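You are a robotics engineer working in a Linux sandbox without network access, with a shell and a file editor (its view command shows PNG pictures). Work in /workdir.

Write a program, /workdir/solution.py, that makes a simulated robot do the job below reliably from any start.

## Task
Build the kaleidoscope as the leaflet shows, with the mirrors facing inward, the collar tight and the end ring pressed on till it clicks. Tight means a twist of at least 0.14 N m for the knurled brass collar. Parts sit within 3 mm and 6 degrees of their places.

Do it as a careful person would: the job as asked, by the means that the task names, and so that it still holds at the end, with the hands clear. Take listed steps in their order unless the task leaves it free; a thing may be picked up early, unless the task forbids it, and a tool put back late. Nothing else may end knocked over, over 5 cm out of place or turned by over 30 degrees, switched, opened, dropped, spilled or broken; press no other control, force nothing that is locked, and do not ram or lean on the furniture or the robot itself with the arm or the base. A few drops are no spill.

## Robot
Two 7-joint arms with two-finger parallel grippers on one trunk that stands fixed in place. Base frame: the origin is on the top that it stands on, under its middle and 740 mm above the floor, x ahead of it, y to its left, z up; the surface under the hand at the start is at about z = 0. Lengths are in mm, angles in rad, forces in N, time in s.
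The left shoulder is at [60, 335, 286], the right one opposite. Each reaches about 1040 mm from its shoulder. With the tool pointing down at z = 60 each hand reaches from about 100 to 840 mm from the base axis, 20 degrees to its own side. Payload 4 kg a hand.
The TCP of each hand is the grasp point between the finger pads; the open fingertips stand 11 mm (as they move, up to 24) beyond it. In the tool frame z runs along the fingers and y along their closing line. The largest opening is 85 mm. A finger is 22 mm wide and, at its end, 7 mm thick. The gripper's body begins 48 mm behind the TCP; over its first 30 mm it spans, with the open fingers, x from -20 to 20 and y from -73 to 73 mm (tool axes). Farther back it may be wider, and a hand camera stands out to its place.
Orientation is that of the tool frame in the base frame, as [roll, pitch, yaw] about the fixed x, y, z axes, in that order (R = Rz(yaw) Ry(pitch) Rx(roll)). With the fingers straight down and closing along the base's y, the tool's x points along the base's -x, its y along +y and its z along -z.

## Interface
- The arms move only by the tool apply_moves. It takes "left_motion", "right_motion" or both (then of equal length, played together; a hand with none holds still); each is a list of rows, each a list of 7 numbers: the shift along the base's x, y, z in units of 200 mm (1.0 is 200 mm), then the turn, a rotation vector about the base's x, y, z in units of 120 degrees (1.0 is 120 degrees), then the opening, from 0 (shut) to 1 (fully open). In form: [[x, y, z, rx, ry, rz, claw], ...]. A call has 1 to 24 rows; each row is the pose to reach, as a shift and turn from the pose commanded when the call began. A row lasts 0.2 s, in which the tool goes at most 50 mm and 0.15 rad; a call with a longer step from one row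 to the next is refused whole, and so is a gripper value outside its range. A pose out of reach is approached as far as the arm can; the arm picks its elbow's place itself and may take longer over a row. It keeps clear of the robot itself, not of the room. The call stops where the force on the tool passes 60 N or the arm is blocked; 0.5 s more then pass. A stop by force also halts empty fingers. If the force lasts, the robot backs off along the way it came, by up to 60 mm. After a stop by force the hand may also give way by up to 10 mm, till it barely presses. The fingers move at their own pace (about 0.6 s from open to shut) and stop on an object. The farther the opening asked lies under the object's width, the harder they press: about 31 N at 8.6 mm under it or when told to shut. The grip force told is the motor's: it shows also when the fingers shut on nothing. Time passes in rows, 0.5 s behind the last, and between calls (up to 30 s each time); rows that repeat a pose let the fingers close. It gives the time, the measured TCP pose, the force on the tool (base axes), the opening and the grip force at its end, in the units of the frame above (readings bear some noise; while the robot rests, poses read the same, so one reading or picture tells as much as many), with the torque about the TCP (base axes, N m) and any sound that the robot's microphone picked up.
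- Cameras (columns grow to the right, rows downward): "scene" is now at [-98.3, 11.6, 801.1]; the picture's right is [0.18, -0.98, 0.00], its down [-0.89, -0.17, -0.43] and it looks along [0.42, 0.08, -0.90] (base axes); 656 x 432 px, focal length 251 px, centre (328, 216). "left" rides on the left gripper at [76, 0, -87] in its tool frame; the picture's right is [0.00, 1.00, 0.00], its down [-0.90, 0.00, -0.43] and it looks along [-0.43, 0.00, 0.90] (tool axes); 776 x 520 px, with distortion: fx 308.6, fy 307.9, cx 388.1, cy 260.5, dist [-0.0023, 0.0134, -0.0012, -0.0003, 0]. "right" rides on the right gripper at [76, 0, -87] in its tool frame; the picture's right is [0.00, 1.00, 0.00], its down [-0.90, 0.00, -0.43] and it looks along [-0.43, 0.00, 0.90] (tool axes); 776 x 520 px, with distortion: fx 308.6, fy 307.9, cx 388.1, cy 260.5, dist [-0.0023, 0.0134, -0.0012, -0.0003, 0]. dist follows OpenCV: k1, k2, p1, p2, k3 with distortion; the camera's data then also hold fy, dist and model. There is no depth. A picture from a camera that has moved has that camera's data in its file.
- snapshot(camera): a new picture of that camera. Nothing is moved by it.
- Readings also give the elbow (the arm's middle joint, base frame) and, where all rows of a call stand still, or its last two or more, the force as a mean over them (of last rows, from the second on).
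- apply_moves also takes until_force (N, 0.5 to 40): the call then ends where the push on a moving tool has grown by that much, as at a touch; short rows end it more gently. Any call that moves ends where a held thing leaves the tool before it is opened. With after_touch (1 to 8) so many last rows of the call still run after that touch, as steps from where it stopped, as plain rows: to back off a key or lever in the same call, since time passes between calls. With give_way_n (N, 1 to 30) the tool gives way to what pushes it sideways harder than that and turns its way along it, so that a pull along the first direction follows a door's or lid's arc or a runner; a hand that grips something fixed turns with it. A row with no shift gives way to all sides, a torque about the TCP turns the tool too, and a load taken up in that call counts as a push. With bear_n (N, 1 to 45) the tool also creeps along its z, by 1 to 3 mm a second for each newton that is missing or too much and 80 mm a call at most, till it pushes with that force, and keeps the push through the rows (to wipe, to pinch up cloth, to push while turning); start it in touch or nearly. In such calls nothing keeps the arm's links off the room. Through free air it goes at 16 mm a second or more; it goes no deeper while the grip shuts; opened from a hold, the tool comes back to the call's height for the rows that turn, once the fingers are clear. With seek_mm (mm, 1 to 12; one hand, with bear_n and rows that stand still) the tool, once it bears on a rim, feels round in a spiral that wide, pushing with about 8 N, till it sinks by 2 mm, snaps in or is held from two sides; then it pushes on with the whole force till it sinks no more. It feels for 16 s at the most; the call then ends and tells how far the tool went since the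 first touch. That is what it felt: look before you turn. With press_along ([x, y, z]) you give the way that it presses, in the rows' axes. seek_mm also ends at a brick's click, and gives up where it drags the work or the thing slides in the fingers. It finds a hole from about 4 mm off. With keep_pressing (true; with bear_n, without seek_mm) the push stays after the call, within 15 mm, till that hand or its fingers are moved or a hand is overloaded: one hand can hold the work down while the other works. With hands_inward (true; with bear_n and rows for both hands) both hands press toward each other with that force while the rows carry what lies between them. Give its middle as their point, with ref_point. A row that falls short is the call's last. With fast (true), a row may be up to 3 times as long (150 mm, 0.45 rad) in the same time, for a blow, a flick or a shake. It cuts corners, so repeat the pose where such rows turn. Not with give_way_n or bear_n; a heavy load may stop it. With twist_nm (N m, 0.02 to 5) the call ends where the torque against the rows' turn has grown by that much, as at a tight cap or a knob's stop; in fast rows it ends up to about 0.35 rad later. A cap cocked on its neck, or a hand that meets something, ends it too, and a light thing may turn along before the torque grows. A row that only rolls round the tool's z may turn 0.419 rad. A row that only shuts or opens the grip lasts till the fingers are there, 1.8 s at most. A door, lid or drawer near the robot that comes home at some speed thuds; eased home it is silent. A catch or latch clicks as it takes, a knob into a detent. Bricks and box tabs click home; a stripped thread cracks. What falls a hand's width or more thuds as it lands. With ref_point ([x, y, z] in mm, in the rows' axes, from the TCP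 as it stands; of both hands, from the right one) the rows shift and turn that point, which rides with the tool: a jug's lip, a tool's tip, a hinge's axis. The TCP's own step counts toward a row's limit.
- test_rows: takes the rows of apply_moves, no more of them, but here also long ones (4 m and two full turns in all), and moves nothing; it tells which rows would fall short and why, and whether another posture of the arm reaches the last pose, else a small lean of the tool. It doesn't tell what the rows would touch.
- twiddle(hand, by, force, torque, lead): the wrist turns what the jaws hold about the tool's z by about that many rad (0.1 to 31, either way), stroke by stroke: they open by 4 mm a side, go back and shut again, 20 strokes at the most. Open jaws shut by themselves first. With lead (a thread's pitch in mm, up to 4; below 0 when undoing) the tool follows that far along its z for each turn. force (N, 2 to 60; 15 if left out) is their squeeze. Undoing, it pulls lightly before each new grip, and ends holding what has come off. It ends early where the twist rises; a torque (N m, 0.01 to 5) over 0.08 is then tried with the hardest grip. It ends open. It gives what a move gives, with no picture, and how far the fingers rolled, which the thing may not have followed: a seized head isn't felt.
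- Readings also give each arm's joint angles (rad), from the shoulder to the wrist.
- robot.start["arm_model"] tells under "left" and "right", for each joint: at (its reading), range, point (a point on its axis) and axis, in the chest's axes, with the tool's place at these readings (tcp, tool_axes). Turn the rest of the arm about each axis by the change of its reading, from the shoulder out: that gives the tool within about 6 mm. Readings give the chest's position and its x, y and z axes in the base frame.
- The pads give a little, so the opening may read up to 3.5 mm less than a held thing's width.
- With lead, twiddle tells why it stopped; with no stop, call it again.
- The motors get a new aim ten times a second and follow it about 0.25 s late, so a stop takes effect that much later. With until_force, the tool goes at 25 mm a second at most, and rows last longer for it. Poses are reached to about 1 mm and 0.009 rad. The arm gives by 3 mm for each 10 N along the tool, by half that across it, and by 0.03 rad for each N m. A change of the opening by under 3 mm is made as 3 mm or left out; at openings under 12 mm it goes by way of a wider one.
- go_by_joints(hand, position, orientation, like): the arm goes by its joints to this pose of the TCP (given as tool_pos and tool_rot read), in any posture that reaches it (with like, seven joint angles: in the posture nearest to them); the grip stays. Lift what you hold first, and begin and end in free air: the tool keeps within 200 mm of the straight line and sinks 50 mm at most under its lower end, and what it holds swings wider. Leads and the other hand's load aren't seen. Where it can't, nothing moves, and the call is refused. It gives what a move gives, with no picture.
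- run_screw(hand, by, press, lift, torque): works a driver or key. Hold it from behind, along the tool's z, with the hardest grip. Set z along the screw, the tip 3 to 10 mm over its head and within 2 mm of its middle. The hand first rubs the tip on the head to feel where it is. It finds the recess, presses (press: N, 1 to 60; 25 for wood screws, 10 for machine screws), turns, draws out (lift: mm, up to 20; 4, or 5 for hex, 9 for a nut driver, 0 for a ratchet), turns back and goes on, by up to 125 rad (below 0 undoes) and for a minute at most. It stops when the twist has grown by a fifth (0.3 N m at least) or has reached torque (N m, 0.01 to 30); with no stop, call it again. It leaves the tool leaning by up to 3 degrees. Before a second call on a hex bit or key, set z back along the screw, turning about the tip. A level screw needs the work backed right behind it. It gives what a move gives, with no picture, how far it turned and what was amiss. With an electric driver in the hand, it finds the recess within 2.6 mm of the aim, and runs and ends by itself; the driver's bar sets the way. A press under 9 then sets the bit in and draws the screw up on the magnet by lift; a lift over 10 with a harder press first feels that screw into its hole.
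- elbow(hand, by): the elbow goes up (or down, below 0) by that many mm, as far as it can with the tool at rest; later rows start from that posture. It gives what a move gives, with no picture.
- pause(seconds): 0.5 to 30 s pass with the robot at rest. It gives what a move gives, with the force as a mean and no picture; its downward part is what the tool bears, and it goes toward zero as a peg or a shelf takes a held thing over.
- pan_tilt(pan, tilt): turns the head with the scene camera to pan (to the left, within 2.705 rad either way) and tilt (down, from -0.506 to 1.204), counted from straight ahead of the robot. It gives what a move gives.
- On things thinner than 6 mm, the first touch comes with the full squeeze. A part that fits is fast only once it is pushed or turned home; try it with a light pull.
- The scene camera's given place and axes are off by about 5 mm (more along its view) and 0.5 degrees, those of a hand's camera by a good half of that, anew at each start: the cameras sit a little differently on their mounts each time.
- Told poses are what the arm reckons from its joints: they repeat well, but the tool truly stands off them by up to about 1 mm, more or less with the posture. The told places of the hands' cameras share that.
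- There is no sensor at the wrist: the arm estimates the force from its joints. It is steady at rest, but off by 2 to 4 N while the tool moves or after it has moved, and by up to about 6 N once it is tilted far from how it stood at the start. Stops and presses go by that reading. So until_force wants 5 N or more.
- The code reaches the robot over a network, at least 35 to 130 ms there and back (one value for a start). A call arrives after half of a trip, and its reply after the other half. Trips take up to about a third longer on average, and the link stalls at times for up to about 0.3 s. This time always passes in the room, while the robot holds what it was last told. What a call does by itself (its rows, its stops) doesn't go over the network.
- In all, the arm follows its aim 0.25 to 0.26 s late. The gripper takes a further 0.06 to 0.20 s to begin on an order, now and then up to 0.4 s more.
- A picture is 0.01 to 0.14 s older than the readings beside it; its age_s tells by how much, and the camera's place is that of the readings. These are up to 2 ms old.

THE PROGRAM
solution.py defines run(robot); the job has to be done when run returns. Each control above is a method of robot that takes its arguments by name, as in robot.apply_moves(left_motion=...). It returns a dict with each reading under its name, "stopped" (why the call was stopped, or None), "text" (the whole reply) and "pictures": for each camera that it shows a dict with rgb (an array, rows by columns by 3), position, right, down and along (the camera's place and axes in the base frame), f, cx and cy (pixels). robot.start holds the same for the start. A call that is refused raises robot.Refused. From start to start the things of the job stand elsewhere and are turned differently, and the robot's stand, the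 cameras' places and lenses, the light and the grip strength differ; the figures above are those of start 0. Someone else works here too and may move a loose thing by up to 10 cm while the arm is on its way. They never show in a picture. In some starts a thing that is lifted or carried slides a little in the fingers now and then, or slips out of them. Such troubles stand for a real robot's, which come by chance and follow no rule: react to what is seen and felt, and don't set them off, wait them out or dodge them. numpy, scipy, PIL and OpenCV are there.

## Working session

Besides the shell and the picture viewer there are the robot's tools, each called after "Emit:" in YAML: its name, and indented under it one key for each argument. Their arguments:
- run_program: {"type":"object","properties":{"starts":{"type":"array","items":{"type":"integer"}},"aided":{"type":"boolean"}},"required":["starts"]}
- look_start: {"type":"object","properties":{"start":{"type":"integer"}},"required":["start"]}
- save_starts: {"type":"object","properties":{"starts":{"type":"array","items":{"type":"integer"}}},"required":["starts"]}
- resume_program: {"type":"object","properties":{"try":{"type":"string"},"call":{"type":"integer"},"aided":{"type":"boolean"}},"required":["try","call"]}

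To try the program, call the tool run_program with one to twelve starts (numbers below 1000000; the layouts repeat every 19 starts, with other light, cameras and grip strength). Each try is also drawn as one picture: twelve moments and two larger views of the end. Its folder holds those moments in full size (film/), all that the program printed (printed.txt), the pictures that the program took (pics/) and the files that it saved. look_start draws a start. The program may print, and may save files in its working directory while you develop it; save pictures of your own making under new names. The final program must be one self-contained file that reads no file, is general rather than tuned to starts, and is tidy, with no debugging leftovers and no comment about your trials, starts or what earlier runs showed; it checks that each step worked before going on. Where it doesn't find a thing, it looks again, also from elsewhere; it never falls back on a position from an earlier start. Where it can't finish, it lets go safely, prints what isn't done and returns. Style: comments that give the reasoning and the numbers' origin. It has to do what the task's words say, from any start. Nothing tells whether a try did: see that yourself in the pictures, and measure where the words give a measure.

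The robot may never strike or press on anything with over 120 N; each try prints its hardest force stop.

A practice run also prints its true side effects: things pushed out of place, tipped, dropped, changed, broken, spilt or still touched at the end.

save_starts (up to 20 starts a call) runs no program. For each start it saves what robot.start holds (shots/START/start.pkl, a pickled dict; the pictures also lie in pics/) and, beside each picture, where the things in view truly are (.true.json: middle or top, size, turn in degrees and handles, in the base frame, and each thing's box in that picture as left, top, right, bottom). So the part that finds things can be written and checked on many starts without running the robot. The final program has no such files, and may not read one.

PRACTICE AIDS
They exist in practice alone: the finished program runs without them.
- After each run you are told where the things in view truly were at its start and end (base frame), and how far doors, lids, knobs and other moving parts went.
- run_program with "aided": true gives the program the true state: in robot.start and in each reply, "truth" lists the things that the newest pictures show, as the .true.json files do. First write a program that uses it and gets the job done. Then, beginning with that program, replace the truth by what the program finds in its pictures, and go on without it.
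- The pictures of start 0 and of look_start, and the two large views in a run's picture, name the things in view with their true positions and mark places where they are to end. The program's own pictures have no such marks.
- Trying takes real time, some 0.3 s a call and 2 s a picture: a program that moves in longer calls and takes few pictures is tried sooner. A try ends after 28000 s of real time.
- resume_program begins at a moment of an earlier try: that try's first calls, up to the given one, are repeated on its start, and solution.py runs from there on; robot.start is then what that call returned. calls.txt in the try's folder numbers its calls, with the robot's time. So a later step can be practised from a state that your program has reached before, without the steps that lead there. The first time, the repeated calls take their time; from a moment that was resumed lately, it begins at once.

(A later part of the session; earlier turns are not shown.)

```bash
cd /workdir && cat src/60_job.py
```

```text
def grip_point(part, tilt):
    """The point between the pads (tool axes) at which a round part is pinched by a tool tilted so far.

    On a tilted hand it lies towards the 22 mm wide finger's lower corner, so that enough pad is under it.
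    """
    x, t = min(7.0, tilt / 2), np.radians(tilt)
    return np.array([x, 0, fingertip(part.width) - (part.depth - (11 - x) * np.sin(t)) / np.cos(t)])


def holding(point, place, az, tilt):
    """The tool pose that has `point` (tool axes) at `place`."""
    return place - tool_axes(az, tilt) @ point, az, tilt


def overlook(point, place, az, tilt):
    """From 45 mm ahead and 25 mm above that, the camera sees the barrel's top past what is held."""
    return holding(point, place + 45 * unit(az) + 25 * UP, az, tilt)


class Plan(NamedTuple):
    cost: float
    arm: Arm
    tilt: float
    pick: float  # azimuth at the pick
    put: float  # azimuth at the barrel


class Job:
    """The leaflet's steps, each checked before the next."""

    def __init__(self, robot):
        self.rig = Rig(robot)
        self.space = None
        self.arm = None  # the arm at work
        self.stack = RIM, RIM_Z  # outline of the last thing on the barrel, and the height that it counts from
        self.slots = []  # azimuths of the barrel's empty slots
        self.way_back = None  # where the thing in the hand was taken, and how far it was lifted

    # Finding one's way about

    def find_bench(self):
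        picture = self.rig.robot.start["pictures"]["scene"]
        for pan in (0.0, 0.7, -0.7, 1.4, -1.4, None):
            origin, yaw, score = find_board(View(picture))
            # The board's whole outline is worth 1.5, the barrel 0.5; the arms hide some of the outline.
            if score > 1.1:
                self.space = Space(self.rig, origin, yaw)
                return
            if pan is not None:
                self.rig.call("pan_tilt", pan=pan, tilt=1.1)
                picture = self.rig.call("snapshot", camera="scene")["pictures"]["scene"]
        raise Trouble("the board with the barrel is not in sight")

    @property
    def stack_top(self):
        return self.space.posts["barrel"][3]

    def grow_stack(self, top):
        self.space.posts["barrel"] = (*self.space.posts["barrel"][:3], max(top, self.stack_top))

    def easiest(self, arm, poses_at, opening, at):
        """(strain, azimuth) of the least awkward way to take the poses that `poses_at` gives for an azimuth."""
        return min((self.space.strain(arm, poses_at(az), opening, at, arm is not self.arm), az)
                   for az in self.space.yaw + np.arange(0, 360, 15))

    def look_at(self, target, ahead, left, below, roll=None):
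        """A picture of `target` from the easiest side, or from as near to that roll of the wrist as is easy."""
        arm = self.arm
        poses = [viewpoint(target, az, tilt, ahead + below * np.tan(np.radians(tilt)), left, below)
                 for tilt in (0, 12, 24) for az in range(0, 360, 15)]
        costs = [self.space.strain(arm, [pose], arm.opening) + pose[2]
                 + (0 if roll is None else 0.3 * abs(arm.roll(*pose) - roll)) for pose in poses]
        if np.isinf(min(costs)):
            return None
        self.space.travel(arm, poses[np.argmin(costs)])
        return arm.look()

    def beside_barrel(self, arm):
        """Whether this arm's foot stands so near the barrel that its shoulder cramps a hand there."""
        return np.linalg.norm((arm.shoulder - self.space.origin)[:2]) < 190

    def take_over(self, arm):
        """Makes this arm the one at work, with the other one well away from the barrel."""
        self.withdraw()
        self.arm, space, other = arm, self.space, self.rig.other(arm)
        if self.beside_barrel(other):
            space.stand_aside(other)
        else:
            space.make_way(arm, [(space.to_base(0, 0, z), az, 0) for z in (180, 290) for az in range(0, 360, 90)], 50)
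        if arm.mount is None:
            self.calibrate()

    def withdraw(self):
        """Lifts the working hand clear of all that stands on the board; a far-reaching arm also draws in."""
        arm = self.arm
        if arm:
            out = (arm.place - arm.shoulder) * [1, 1, 0]
            arm.shift(max(0.0, 230 - arm.place[2]) * UP)
            arm.shift(max(0.0, 290 - arm.place[2]) * UP - out * max(0.0, 1 - 520 / np.linalg.norm(out)))

    def calibrate(self):
        """Finds the hand camera's true mount, and the barrel's axis, from views of the barrel's top.

        Views from opposite sides tell the camera's offset, views from two heights its lean.
        """
        arm, space, (edges, z) = self.arm, self.space, self.stack
        arm.opening = 85.0
        side = 110 if arm.roll(*arm.pose) > 0 else -110
        guess, search, views, sightings = space.to_base(0, 0, z), 40, [], []
        for ahead, left, below, roll in ((50, 0, 220, side), (15, 20, 130, side), (55, -45, 140, 0), (10, 45, 170, 0),
                                         (55, -20, 130, -side), (15, 25, 210, -side), (40, 0, 180, 0), (40, 0, 150, side)):
            view = self.look_at(guess + edges[0].height * UP, ahead, left, below, roll)
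            # The camera's error along its view makes the top look up to 10 mm nearer or farther than it is.
            seen = view and max((fit_round(view, edges, guess + error * UP, search) for error in (0, -5, 5, -10, 10)),
                                key=lambda seen: seen.quality - 0.3 * abs(seen.growth))
            # The reach and the gaps are reckoned for an upright elbow.
            if abs(arm.swivel) > 0.3 and space.gaps(arm, arm.pose, 85).min() > 10:
                self.rig.call("elbow", hand=arm.name, by=250)
            if seen and seen.quality > 0.6:
                guess, search = np.array([*seen.bottom[:2], z]), 10
                space.origin[:2] = guess[:2]
                views.append(view)
                sightings.append(seen)
            if len(views) == 6:
                break
        if len(views) < 5:
            raise Trouble("the barrel's top could not be made out")
        arm.mount, centre, spread = calibrate(views, sightings, guess)
        if spread > 0.5:
            raise Trouble("the views of the barrel do not agree")
        space.origin[:2] = centre[:2]
        if edges is RIM:
            slot = slot_direction(views, centre)
            self.slots = [slot, slot + 120, slot + 240]
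            # The barrel's hexagonal foot keys it to the board, so its slots also give the board's exact yaw.
            space.yaw += np.clip((slot - space.yaw + 30) % 60 - 30, -3, 3)

    def barrel_axis(self, view):
        """The barrel's axis as this view has it: the arm's own error differs by up to 1 mm between postures."""
        edges, z = self.stack
        seen = fit_round(view, edges, self.space.to_base(0, 0, z))
        return seen.bottom * [1, 1, 0] if seen.quality > 0.5 else self.space.origin

    def attempt(self, step, *arguments):
        for _ in range(4):
            try:
                return step(*arguments)
            except Miss as miss:
                why = miss
                self.arm.shift(max(0.0, 230 - self.arm.place[2]) * UP)
        raise Trouble(why)

    # The mirrors

    def plan_mirror(self, arm, y, top, back, slots):
        """How to take the strip at `top` to one of these slots so that its back, now facing `back`, faces out."""
        space, plans = self.space, []
        point = np.array([0, 0, fingertip(3) - MIRROR_GRIP])
        # The fingers must close across the strip, but the hand is free to tilt in its plane.
        for side, tilt in product((90, -90), (0, 20, 30)):
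            grasp = holding(point, top, back + side, tilt)
            cost = space.strain(arm, [grasp, moved(grasp, 140 * UP), self.beside(top, back, back + side)], 25,
                                [("mirror", y), ("rack", y)], arm is not self.arm)
            for slot in slots:
                mouth = space.to_base(0, 0, RIM_Z) + SLOT_RADIUS * unit(slot)
                poses = [holding(point, mouth + z * UP, slot + side, tilt) for z in (28, 90, MIRROR_LENGTH + 20)]
                strain = space.strain(arm, poses, 14, ["barrel"], arm is not self.arm)
                plans.append((Plan(cost + strain + 3 * abs(tilt), arm, tilt, back + side, slot + side), slot))
        return min(plans, key=lambda plan: plan[0].cost)

    @staticmethod
    def beside(top, back, az):
        """A viewpoint along a strip in the rack, far enough to one side to show that side's colour."""
        return viewpoint(top + 30 * unit(back), az, 0, 60, 0, 150)

    def choose_arm(self):
        space = self.space

        def cost(arm):
            return sum(self.plan_mirror(arm, y, space.to_base(RACK_X, y, MIRROR_TOP), space.yaw, [space.yaw + slot])[0].cost
                       for y, slot in zip(RACK_YS, (60, 180, 300)))

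        self.take_over(min(self.rig.arms, key=lambda arm: (self.beside_barrel(arm), cost(arm))))

    def take_mirror(self, y):
        """Lifts the strip at rack place y out; returns the plan, its slot and its top in tool axes."""
        arm, space = self.arm, self.space
        guess = space.to_base(RACK_X, y, MIRROR_TOP)
        arm.opening = 25.0
        for back in (space.yaw, space.yaw + 180):
            plan, slot = self.plan_mirror(arm, y, guess, back, self.slots)
            if np.isinf(plan.cost):
                continue
            space.travel(arm, self.beside(guess, back, plan.pick))
            view = arm.look()
            top = find_strip(view, guess, plan.pick, (15, 15))
            if top is not None and shows_blue(view, top, plan.pick, mat_colour(view, space)):
                break
        else:
            raise Miss("no strip with a blue back is within reach in the rack")
        space.posts["mirror", y] = (*space.to_board(top)[:2], MIRROR_HALF, MIRROR_TOP)
        point = np.array([0, 0, fingertip(3) - MIRROR_GRIP])
        grasp = holding(point, top, plan.pick, plan.tilt)
        space.travel(arm, moved(grasp, 25 * UP), [grasp, moved(grasp, 140 * UP)])
        if arm.feel(grasp[0] - arm.place, 4, 6) and arm.place[2] > grasp[0][2] + 3:
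            raise Miss("the fingers met something over the strip")
        arm.settle(point, top, (1.0, 0.7, 1.0))
        arm.grip(0)
        if not 1.5 < arm.width < 4:
            arm.grip(25)
            raise Miss("the fingers did not close on the strip")
        strip = (top - np.linspace(0, MIRROR_LENGTH - 10, 8)[:, None] * UP - arm.place) @ arm.axes * [1, 0, 1]
        arm.hold(np.c_[strip[2:], np.full(6, MIRROR_HALF)])
        self.way_back = arm.pose, 140
        space.posts.pop(("mirror", y), None)
        # Slowly till its foot has left the rack, then up till it hangs over the other strips.
        arm.rows([(z * UP, np.zeros(3)) for z in (5, 11, 18, 26, 35, 55, 85, 120, 150)])
        return plan, slot, strip[0]

    def enter_slot(self, plan, slot, top):
        """Brings the held strip's foot into the slot's mouth, which leaves it about 0.4 mm to each side."""
        arm, space, az, tilt = self.arm, self.space, plan.put, plan.tilt
        foot = top - MIRROR_LENGTH * UP @ tool_axes(az, tilt)
        for along, out in ((0, 0), (0, 0), (0, 0.4), (0, -0.4), (0.6, 0.2), (-0.6, 0.2), (0.6, -0.3), (-0.6, -0.3), (0, 0.8)):
            mouth = space.to_base(0, 0, RIM_Z) + SLOT_RADIUS * unit(slot)
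            # The strips already in stand 12 mm proud of the rim.
            space.travel(arm, holding(foot, mouth + 20 * UP, az, tilt), [holding(top, mouth + 28 * UP, az, tilt)])
            view = arm.look()
            seen = strip_in_hand(view, arm.place, arm.axes, top, plan.tilt)
            if seen is None:
                continue
            # A lean of under a degree may be the picture's error, and the slot's play takes it.
            foot, tilt = seen[0], seen[1] if abs(seen[1] - plan.tilt) > 1 else plan.tilt
            mouth = self.barrel_axis(view) + RIM_Z * UP + (SLOT_AIM + out) * unit(slot) + along * unit(az)
            if abs(tilt - arm.tilt) > 1 or np.linalg.norm((mouth - arm.where(foot))[:2]) > 2:
                arm.go(holding(foot, mouth + 17 * UP, az, tilt))
            arm.level(az, tilt)
            if not arm.feel(mouth + 2.5 * UP - arm.where(foot), 2):
                arm.settle(foot, mouth + 2 * UP, (0.35, 0.18, 0.8))
                arm.feel(-7 * UP, 0.6)
                if arm.where(foot)[2] < RIM_Z - 3:
                    return
            arm.shift(18 * UP)
        raise Trouble("the strip does not enter its slot")

    def fit_mirror(self, y):
        arm, space = self.arm, self.space
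        plan, slot, top = self.take_mirror(y)
        self.enter_slot(plan, slot, top)
        # Down till the fingertips are level with the seated strips' tops; it slides the rest by itself.
        for _ in range(3):
            rest = min(arm.where([x, 0, fingertip(3)])[2] for x in (-11, 11)) - (MIRROR_SEATED + 0.5)
            if rest < 3 or not arm.feel(-rest * UP, 5, 7):
                break
        arm.let_go(14)
        self.slots.remove(slot)
        self.grow_stack(MIRROR_SEATED)
        seated = space.to_base(0, 0, MIRROR_SEATED) + SLOT_AIM * unit(slot)
        for _ in range(3):
            arm.shift(30 * UP)
            # From here each mm that it stands too high moves its far end by 0.7 mm in the picture.
            seen = find_strip(arm.look(), seated, plan.put, (12, 2))
            if seen is not None and np.linalg.norm(seen - seated) < 1.6:
                return
            arm.grip(0)
            arm.feel(seated - 3 * UP - arm.where([0, 0, fingertip(0)]), 2, 8)
        raise Trouble("the strip does not sit in its slot")

    # The round parts

    def plan_part(self, part, bottom):
        """The arm, tilt and azimuths for a part. Its tilt holds from pick to put, so that the part stays level."""
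        plans = []
        landing = self.space.to_base(0, 0, part.landing + part.pinch)
        clear = self.space.to_base(0, 0, max(self.stack_top, part.landing) + part.pinch)
        for arm in sorted(self.rig.arms, key=lambda arm: arm is not self.arm):
            for tilt in range(0, 26, 5):
                # Upright is best, and a change of hands costs a camera's calibration.
                cost = tilt + 15 * (arm is not self.arm)
                if plans and cost > min(plan.cost for plan in plans):
                    break
                point = grip_point(part, tilt)
                pick = self.easiest(arm, lambda az: [holding(point, bottom + z * UP, az, tilt) for z in (part.pinch, part.pinch + HOVER)],
                                    part.width + 16, [part.name])
                put = self.easiest(arm, lambda az: [holding(point, landing, az, tilt), overlook(point, clear, az, tilt)],
                                   part.width + 10, ["barrel"])
                plans.append(Plan(cost + pick[0] + put[0], arm, tilt, pick[1], put[1]))
        plan = min(plans, key=lambda plan: plan.cost)
        if np.isinf(plan.cost):
            raise Trouble("neither hand has room to take it")
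        return plan

    def search(self, part, near):
        """Looks about for a part that is not where it was thought to be, the nearest places first."""
        space = self.space
        self.arm.opening = 85.0
        places = [space.to_base(x, y, BOARD_TOP) for x in (-70, 60) for y in (-230, -90, 90, 230)]
        for target, roll in [(near, 90), (near, -90)] + [(p, None) for p in sorted(places, key=lambda p: np.linalg.norm(p - near))]:
            view = self.look_at(np.array([*target[:2], BOARD_TOP]), 60, 0, 270, roll)
            seen = view and spot(view, part, space)
            if seen:
                return seen.bottom
        raise Trouble("it is nowhere in sight")

    def take_part(self, part):
        """Lifts a round part; returns the plan and the pinched point of its axis in tool axes."""
        space = self.space
        bottom = space.to_base(*space.posts[part.name][:2], space.posts[part.name][3] - part.height)
        for _ in range(6):
            plan = self.plan_part(part, bottom)
            if plan.arm is not self.arm:
                self.take_over(plan.arm)
                continue
            arm, point = self.arm, grip_point(part, plan.tilt)
            arm.opening = part.width + 16
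            grasp = holding(point, bottom + part.pinch * UP, plan.pick, plan.tilt)
            space.travel(arm, moved(grasp, HOVER * UP), [grasp])
            # Someone may have moved it meanwhile, so it is only taken where the last look shows it.
            seen = spot(arm.look(), part, space)
            expected, bottom = bottom, seen.bottom if seen else self.search(part, bottom)
            space.note(part, bottom)
            if seen and np.linalg.norm(bottom - expected) < 5:
                break
        else:
            raise Miss("it does not stay where it is seen")
        pinch = bottom + part.pinch * UP
        if arm.feel(pinch - arm.where(point), 5, 6) and arm.where(point)[2] > pinch[2] + 2:
            raise Miss("the fingers met something beside it")
        arm.settle(point, pinch, (0.8, 0.6, 0.4))
        arm.grip(0)
        if abs(arm.width - part.width) > 2.5:
            arm.grip(min(85, part.width + 16))
            raise Miss("the fingers did not close on it")
        rim = bottom + 5 * UP + (part.width / 2 - 5) * unit(np.arange(0, 360, 45))
        arm.hold(np.c_[(rim - arm.place) @ arm.axes, np.full(len(rim), 5.0)])
        self.way_back = arm.pose, HOVER
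        point = (pinch - arm.place) @ arm.axes * [1, 0, 1]
        arm.rows([(z * UP, np.zeros(3)) for z in (6, 20, HOVER)])
        return plan, point

    def land_part(self, part, plan, point):
        """Lowers the held part on to the barrel till it rests; returns the barrel's axis."""
        arm, space, az, tilt = self.arm, self.space, plan.put, plan.tilt
        clear = (max(self.stack_top, part.landing) + part.pinch) * UP
        for aside in (0, 0, 0.7 * unit(az), -0.7 * unit(az), 0.7 * unit(az + 90), -0.7 * unit(az + 90)):
            space.travel(arm, overlook(point, space.origin + clear, az, tilt), [holding(point, space.origin + clear, az, tilt)])
            view = arm.look()
            axis = self.barrel_axis(view)
            quality, bottom, upright = fit_held(view, part, arm.where(point) - part.pinch * UP, arm.axes)
            arm.go(holding(point, axis + clear + 12 * UP, az, tilt))
            arm.level(az, tilt)
            arm.settle(point, axis + aside + clear + 5 * UP, (0.25, 0.25, 0.8))
            # 8 N carry it over a chamfer; the arm gives 2.5 mm before the push is that large.
            arm.feel((part.landing + part.pinch - 5.5 - arm.where(point)[2]) * UP, 1, 8)
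            if arm.where(point)[2] - part.pinch < part.landing + 2:
                return axis
            arm.shift(25 * UP)
        raise Trouble("it does not go on to the barrel")

    def check_seat(self, part, axis):
        """Checks by its outline that the part lies in its place, with further looks from elsewhere if need be."""
        arm, seat = self.arm, axis + part.seat * UP
        self.grow_stack(part.seat + part.height)
        del self.space.posts[part.name]
        arm.shift(25 * UP)
        for roll in (None, 0, 90, -90):
            view = self.look_at(axis + self.stack_top * UP, 40, 0, 150, roll)
            seen = view and fit_round(view, part.seated, seat, 4)
            if seen and seen.quality > 0.5 and np.linalg.norm(seen.bottom - seat) < 1.6:
                self.stack = part.seated, part.seat
                return
        raise Trouble("it does not lie in its place")

    def fit_part(self, part):
        plan, point = self.take_part(part)
        axis = self.land_part(part, plan, point)
        self.arm.let_go(part.width + 10)
        if part is COLLAR:
            self.tighten(axis)
        if part is RING:
            self.press_ring(axis)
        self.check_seat(part, axis)

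    def tighten(self, axis):
        """Screws the collar down, in strokes over the widest turn that the hand has room for."""
        arm, space = self.arm, self.space
        place = axis + (COLLAR.landing + COLLAR.pinch + grip_point(COLLAR, 0)[2]) * UP
        facing = azimuth(place - arm.shoulder) + 180  # the azimuth at which the last joint is at zero
        rolls = np.arange(-140, 141, 10)
        strains = np.array([space.strain(arm, [(place, facing + roll, 0)], 72, ["barrel"]) for roll in rolls])
        # A stroke of up to 150 degrees goes straight forward; a longer one would first roll back.
        gain, first, last = max((rolls[j] - rolls[i] - 3 * strains[i:j + 1].max(), rolls[j], rolls[i])
                                for i in range(len(rolls)) for j in range(i + 3, min(i + 16, len(rolls))))
        if np.isinf(gain):
            raise Trouble("the hand has no room to turn it")
        space.make_way(arm, [(place, facing + roll, 0) for roll in range(last, first + 1, 10)])
        rolled, stops = 0.0, 0
        while stops < 2:
            # The thread is three turns long.
            if rolled > 5 * 2 * np.pi:
                raise Trouble("it turns without getting tight")
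            arm.opening = COLLAR.width + 14
            arm.go((place - min(rolled / (2 * np.pi), 3) * PITCH * UP, facing + first, 0))
            reply = self.rig.call("twiddle", hand=arm.name, by=float(np.radians(first - last)), force=20,
                                  torque=TIGHT, lead=PITCH)
            rolled += max(reply["fingers rolled"], 0.5)
            # One stop may be a knock or noise: it is tight when the next stroke meets the torque at once, too.
            stops = stops + 1 if "torque asked for" in (reply["stopped"] or "") else 0
            if stops == 2 and reply["fingers rolled"] > 0.6:
                stops = 1

    def press_ring(self, axis):
        """Presses the ring home with both fingertips on its top: held by its sides, it would slide in the grip."""
        arm, top = self.arm, axis + (RING.landing + RING.height) * UP
        # Opened by 45 mm, the 7 mm thick fingertips stand on the middle of its face.
        tip = np.array([0, 0, fingertip(45)])
        _, az = self.easiest(arm, lambda az: [holding(tip, top, az, 0)], 45, ["barrel"])
        arm.shift(28 * UP)
        arm.opening = 45.0
        self.space.travel(arm, holding(tip, top + 10 * UP, az, 0))
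        arm.level(az, 0)
        arm.settle(tip, top + 5 * UP, (0.6, 0.6, 1.0))
        arm.feel(-11 * UP)
        # Arm and fingers give about 4 mm for each 10 N, so the push grows to 25, 35 and 45 N.
        clicked = any("heard:" in arm.shift(-depth * UP, 1)["text"] for depth in (10, 4, 4))
        arm.shift(15 * UP, 5)
        if not clicked:
            raise Trouble("it does not click")

    # Ending

    def clear_away(self):
        """Puts back what is still in the hand and lifts the hand clear."""
        arm = self.arm
        if arm and len(arm.load):
            pose, lift = self.way_back
            self.withdraw()
            self.space.travel(arm, moved(pose, lift * UP))
            arm.feel(-lift * UP, 5)
            arm.let_go(arm.width + 14)
        self.withdraw()


def run(robot):
    job = Job(robot)
    steps = [("finding the board", job.find_bench), ("finding the barrel", job.choose_arm)]
    steps += [(f"mirror {n}", job.fit_mirror, y) for n, y in enumerate(RACK_YS, 1)]
    steps += [(part.name, job.fit_part, part) for part in ROUND_PARTS]
    for n, (name, *step) in enumerate(steps):
        try:
            job.attempt(*step)
        except (Trouble, robot.Refused) as trouble:
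            print(f"Stopped at {name}: {trouble}. Not done: {', '.join(later[0] for later in steps[n:])}.")
            break
    else:
        print("The kaleidoscope is built.")
    try:
        job.clear_away()
    except (Trouble, robot.Refused) as trouble:
        print(f"The hand could not be taken clear: {trouble}.")
```

```bash
cd /workdir && cat src/95_dev.py dev/build.sh dev/load.py dev/mont.py dev/sub.py; dev/build.sh; ls runs | tail -5; nproc
```

```text
# ---- dev logging ----
import time as _t
np.set_printoptions(precision=2, suppress=True, linewidth=200)
_N = [0]
def _wrap(owner, name, fmt):
    f = getattr(owner, name) if not isinstance(owner, dict) else owner[name]
    def g(*a, **k):
        t = _t.process_time()
        r = f(*a, **k)
        m = fmt(r, *a, **k)
        if m: print('   ', name, m, '[%.1fs]' % (_t.process_time() - t) if _t.process_time() - t > .5 else '')
        return r
    if isinstance(owner, dict): owner[name] = g
    else: setattr(owner, name, g)
_call = Rig.call
def _logcall(self, control, **a):
    r = _call(self, control, **a); _N[0] += 1
    h = a.get('hand') or a.get('camera') or ('left' if 'left_motion' in a else 'right')
    if control == 'snapshot': print('#%d snap %s' % (_N[0], h)); return r
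    ex = ['TOUCH' if 'as much as was asked' in l else l[:150] for l in r['text'].split('\n') if not l.startswith(('left_', 'right_', 'chest', 'head', 'time_s', 'left joints', 'right joints'))]
    rows = a.get(h + '_motion')
    if rows and len(rows) == 3 and rows[1] == rows[2] and not ex: return r
    if h in ('left', 'right'):
        arm = self.arms[h == 'right']
        print('#%d %s t%.0f %s%s' % (_N[0], h[0].upper(), r['time_s'], control if control != 'apply_moves' else 'n%d' % len(rows), ' uf%g' % a['until_force'] if 'until_force' in a else ''),
              arm.place.round(1), 'az%.1f tl%.1f roll%.0f q7 %.0f sw%.0f' % (arm.az, arm.tilt, arm.roll(*arm.pose), np.degrees(arm.read('joint angles')[6]), np.degrees(arm.swivel)),
              np.degrees(arm.read('joint angles')[:6]).round() if h == 'right' or control != 'apply_moves' else '', 'F', r[h + '_force'], 'w', arm.width, *ex)
    return r
Rig.call = _logcall
_G = globals()
_s = lambda r: r and '%s q%.2f g%.2f' % (r.bottom, r.quality, r.growth)
_wrap(_G, 'find_board', lambda r, *a: str(r))
_wrap(_G, 'fit_round', lambda r, v, e, g, search=3: search < 6 and _s(r) + ' d %s' % (r.bottom - g)[:2])
_wrap(_G, 'spot', lambda r, v, p, s: p.name + ' ' + (_s(r) + ' board %s' % s.to_board(r.bottom) if r else 'NONE'))
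_wrap(_G, 'calibrate', lambda r, *a: '%s %s %s %.2f' % (r[0][:3], r[0][3:] * 1000, r[1], r[2]) + ''.join('\n        ' + _s(s) for s in a[1]))
_wrap(_G, 'slot_direction', lambda r, *a: '%.2f' % r)
_wrap(_G, 'find_strip', lambda r, v, g, az, _: 'NONE' if r is None else str((r - g) @ turn(az)))
_wrap(_G, 'shows_blue', lambda r, *a: str(r))
_wrap(_G, 'strip_in_hand', lambda r, v, p, t, top, tilt: 'top %s -> %s' % (top, r))
_wrap(_G, 'fit_held', lambda r, v, p, b, t: 'q%.2f d %s tilt %.1f' % (r[0], (r[1] - b) @ turn(azimuth(t[:, 1]) - 90), np.degrees(np.cross(UP, r[2]) @ t[:, 1])))
_wrap(Arm, 'settle', lambda r, a, p, g, t: '#%d err %s' % (_N[0], (a.where(p) - g) @ turn(a.az)))
_wrap(Space, 'plan', lambda r, s, a, g: 'gap %.0f rows %d' % (r[0], len(r[1])) if r[0] < 20 else '')
_wrap(Space, 'make_way', lambda r, *a: 'MOVED' if r else '')
_wrap(Job, 'plan_part', lambda r, j, p, b: '%s cost %.0f %s tilt %d pick %.0f put %.0f' % (p.name, r.cost, r.arm.name, r.tilt, r.pick, r.put))
_wrap(Job, 'plan_mirror', lambda r, j, a, *_: '%s cost %.0f tilt %d pick %.0f put %.0f slot %.0f' % (a.name, r[0].cost, r[0].tilt, r[0].pick, r[0].put, r[1]))
_wrap(Job, 'land_part', lambda r, j, p, pl, pt: 'bottom %.1f (landing %.1f)' % (j.arm.where(pt)[2] - p.pinch, p.landing))
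_Miss = Miss.__init__
def _miss(self, *a): print('!!! MISS', *a); _Miss(self, *a)
Miss.__init__ = _miss
import pickle as _pk
_V = []
_look = Arm.look
def _look2(self):
    v = _look(self); v.tag = _N[0]
    _V.append(dict(kind='look', call=_N[0], arm=self.name, mount=self.mount, place=self.place, axes=self.axes, width=self.width))
    _pk.dump(_V, open('vision.pkl', 'wb'))
    return v
Arm.look = _look2
def _keep(name):
    f = _G[name]
    def g(view, *a, **k):
        _V.append(dict(kind=name, call=getattr(view, 'tag', 0), args=[x.name if isinstance(x, Part) else (x.origin.copy(), x.yaw) if isinstance(x, Space) else [tuple(e) for e in x] if isinstance(x, tuple) and isinstance(x[0], Edge) else np.copy(x) for x in a]))
        _pk.dump(_V, open('vision.pkl', 'wb'))
        return f(view, *a, **k)
    _G[name] = g
for _n in ('fit_held', 'strip_in_hand', 'spot', 'fit_round', 'find_strip'): _keep(_n)

_attempt = Job.attempt
_STEP = [0]
RESUME = None
def _attempt2(self, step, *a):
    n = _STEP[0]; _STEP[0] += 1
    if RESUME:
        st = _pk.loads(RESUME)
        if n < st['step']: return
        if n == st['step']:
            _N[0] = st['call']
            self.space = Space.__new__(Space); self.space.__dict__.update(st['space'], rig=self.rig)
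            for arm, d in zip(self.rig.arms, st['arms']): arm.__dict__.update(d)
            self.arm = self.rig.arms[st['arm'] == 'right']
            self.stack = tuple(Edge(*e) for e in st['stack'][0]), st['stack'][1]
            self.slots = st['slots']
    if self.arm:
        st = dict(step=n, call=_N[0], space={k: v for k, v in self.space.__dict__.items() if k != 'rig'},
                  arms=[{k: v for k, v in arm.__dict__.items() if k != 'rig'} for arm in self.rig.arms],
                  arm=self.arm.name, stack=([tuple(e) for e in self.stack[0]], self.stack[1]), slots=self.slots)
        _pk.dump(st, open('state_%d_%d.pkl' % (n, _N[0]), 'wb'))
    print('=== step', n, 'after call', _N[0])
    return _attempt(self, step, *a)
Job.attempt = _attempt2
_arm_init = Arm.__init__
def _arm_init2(self, rig, name):
    if RESUME:
        self.rig = rig; self.__dict__.update(_pk.loads(RESUME)['arms'][name == 'right'])
    else: _arm_init(self, rig, name)
Arm.__init__ = _arm_init2
#!/bin/sh
# build.sh [final | STATE.pkl [extra.py]]
cd /workdir
if [ "$1" = final ]; then cat src/[0-8]*.py > solution.py; else cat src/[0-9]*.py > solution.py
  if [ -n "$1" ] && [ "$1" != - ]; then python3 -c "import sys;print('RESUME =',open(sys.argv[1],'rb').read())" $1 >> solution.py; fi
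  if [ -n "$2" ]; then cat $2 >> solution.py; fi
fi
python3 -m py_compile solution.py && wc -l solution.py; rm -rf __pycache__
import glob,json,pickle,sys
exec(''.join(open(f).read() for f in sorted(glob.glob('/workdir/src/[0-8]*.py'))))
np.set_printoptions(precision=2,suppress=True,linewidth=170)
BOARDS=json.load(open('/workdir/dev/boards.json'))
def pic(f):
    c=json.load(open(f.replace('.png','.json')));c['rgb']=cv2.imread(f)[:,:,::-1].copy();return c
def view(f,m=np.zeros(6)): return View(pic(f),np.array(m,float))
def patch(v,c,z,half=35,res=.15,yaw=0,g=.6):
    a=np.arange(-half,half+1e-6,res)
    im=v.colours(level_grid(c,yaw,-a,-a,z))
    return np.ascontiguousarray((np.clip(im/255,0,1)**g*255).astype(np.uint8))
def ring(im,r,half=35,res=.15,col=(0,255,255),c=(0,0)):
    for a in np.arange(0,360,15):
        cv2.circle(im,(int(round((half-c[1]+r*np.cos(np.radians(a)))/res)),int(round((half-c[0]+r*np.sin(np.radians(a)))/res))),1,col,-1)
    return im
def mont(ims,cols,f='/tmp/m.png'):
    H=max(i.shape[0] for i in ims);W=max(i.shape[1] for i in ims)
    ims=[np.pad(i,((0,H-i.shape[0]),(0,W-i.shape[1]),(0,0))) for i in ims]
    while len(ims)%cols: ims.append(ims[0]*0)
    cv2.imwrite(f,np.vstack([np.hstack(ims[i:i+cols]) for i in range(0,len(ims),cols)])[:,:,::-1])
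def label(im,t): cv2.putText(im,t,(4,14),0,.45,(255,255,0),1);return im
M0=np.array([-.03,.05,2.9,-2.16e-3,-1.5e-3,-2.63e-3])
def snaps(run):
    """call number -> picture file"""
    calls=[int(l.split()[0]) for l in open(run+'/calls.txt') if l.strip().endswith('snapshot')]
    return dict(zip(calls,[f for f in sorted(glob.glob(run+'/pics/*.png')) if '/000_' not in f]))
def overlay(v,arcs,centre,half=70,k=5,col=(0,255,255)):
    c=v.pixels(np.array(centre,float)).round().astype(int)
    im=np.pad((np.clip(v.rgb/255,0,1)**.7*255).astype(np.uint8),((half,half),(half,half),(0,0)))[c[1]:c[1]+2*half,c[0]:c[0]+2*half]
    im=cv2.resize(im,None,fx=k,fy=k,interpolation=cv2.INTER_CUBIC)
    for a,cl in arcs:
      for p,_,_ in a:
        for q in v.pixels(p): cv2.circle(im,tuple(((q-c+half+.5)*k-.5).round().astype(int)),1,cl,-1)
    return im
import sys,cv2,numpy as np,glob
# usage: mont.py out cols scale rot files...
out,cols,sc,rot=sys.argv[1],int(sys.argv[2]),float(sys.argv[3]),int(sys.argv[4])
ims=[]
for f in sys.argv[5:]:
    i=cv2.imread(f)
    if rot: i=cv2.rotate(i,cv2.ROTATE_180)
    i=cv2.resize(i,None,fx=sc,fy=sc,interpolation=cv2.INTER_CUBIC if sc>=1 else cv2.INTER_AREA)
    cv2.putText(i,'/'.join(f.split('/')[-3:]).replace('pics/','').replace('.png',''),(5,16),0,.5,(0,255,255),1)
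    ims.append(i)
H=max(i.shape[0] for i in ims);W=max(i.shape[1] for i in ims)
ims=[np.pad(i,((0,H-i.shape[0]),(0,W-i.shape[1]),(0,0))) for i in ims]
while len(ims)%cols: ims.append(ims[0]*0)
cv2.imwrite(out,np.vstack([np.hstack(ims[i:i+cols]) for i in range(0,len(ims),cols)]))
def sub(f, a, b):
    f='/workdir/src/'+f if '/' not in f else f
    s=open(f).read(); assert s.count(a)==1, (f,s.count(a),a); open(f,'w').write(s.replace(a,b))
1493 solution.py
022_start9
023_start2
024_start2
025_start2
026_start2
2
```

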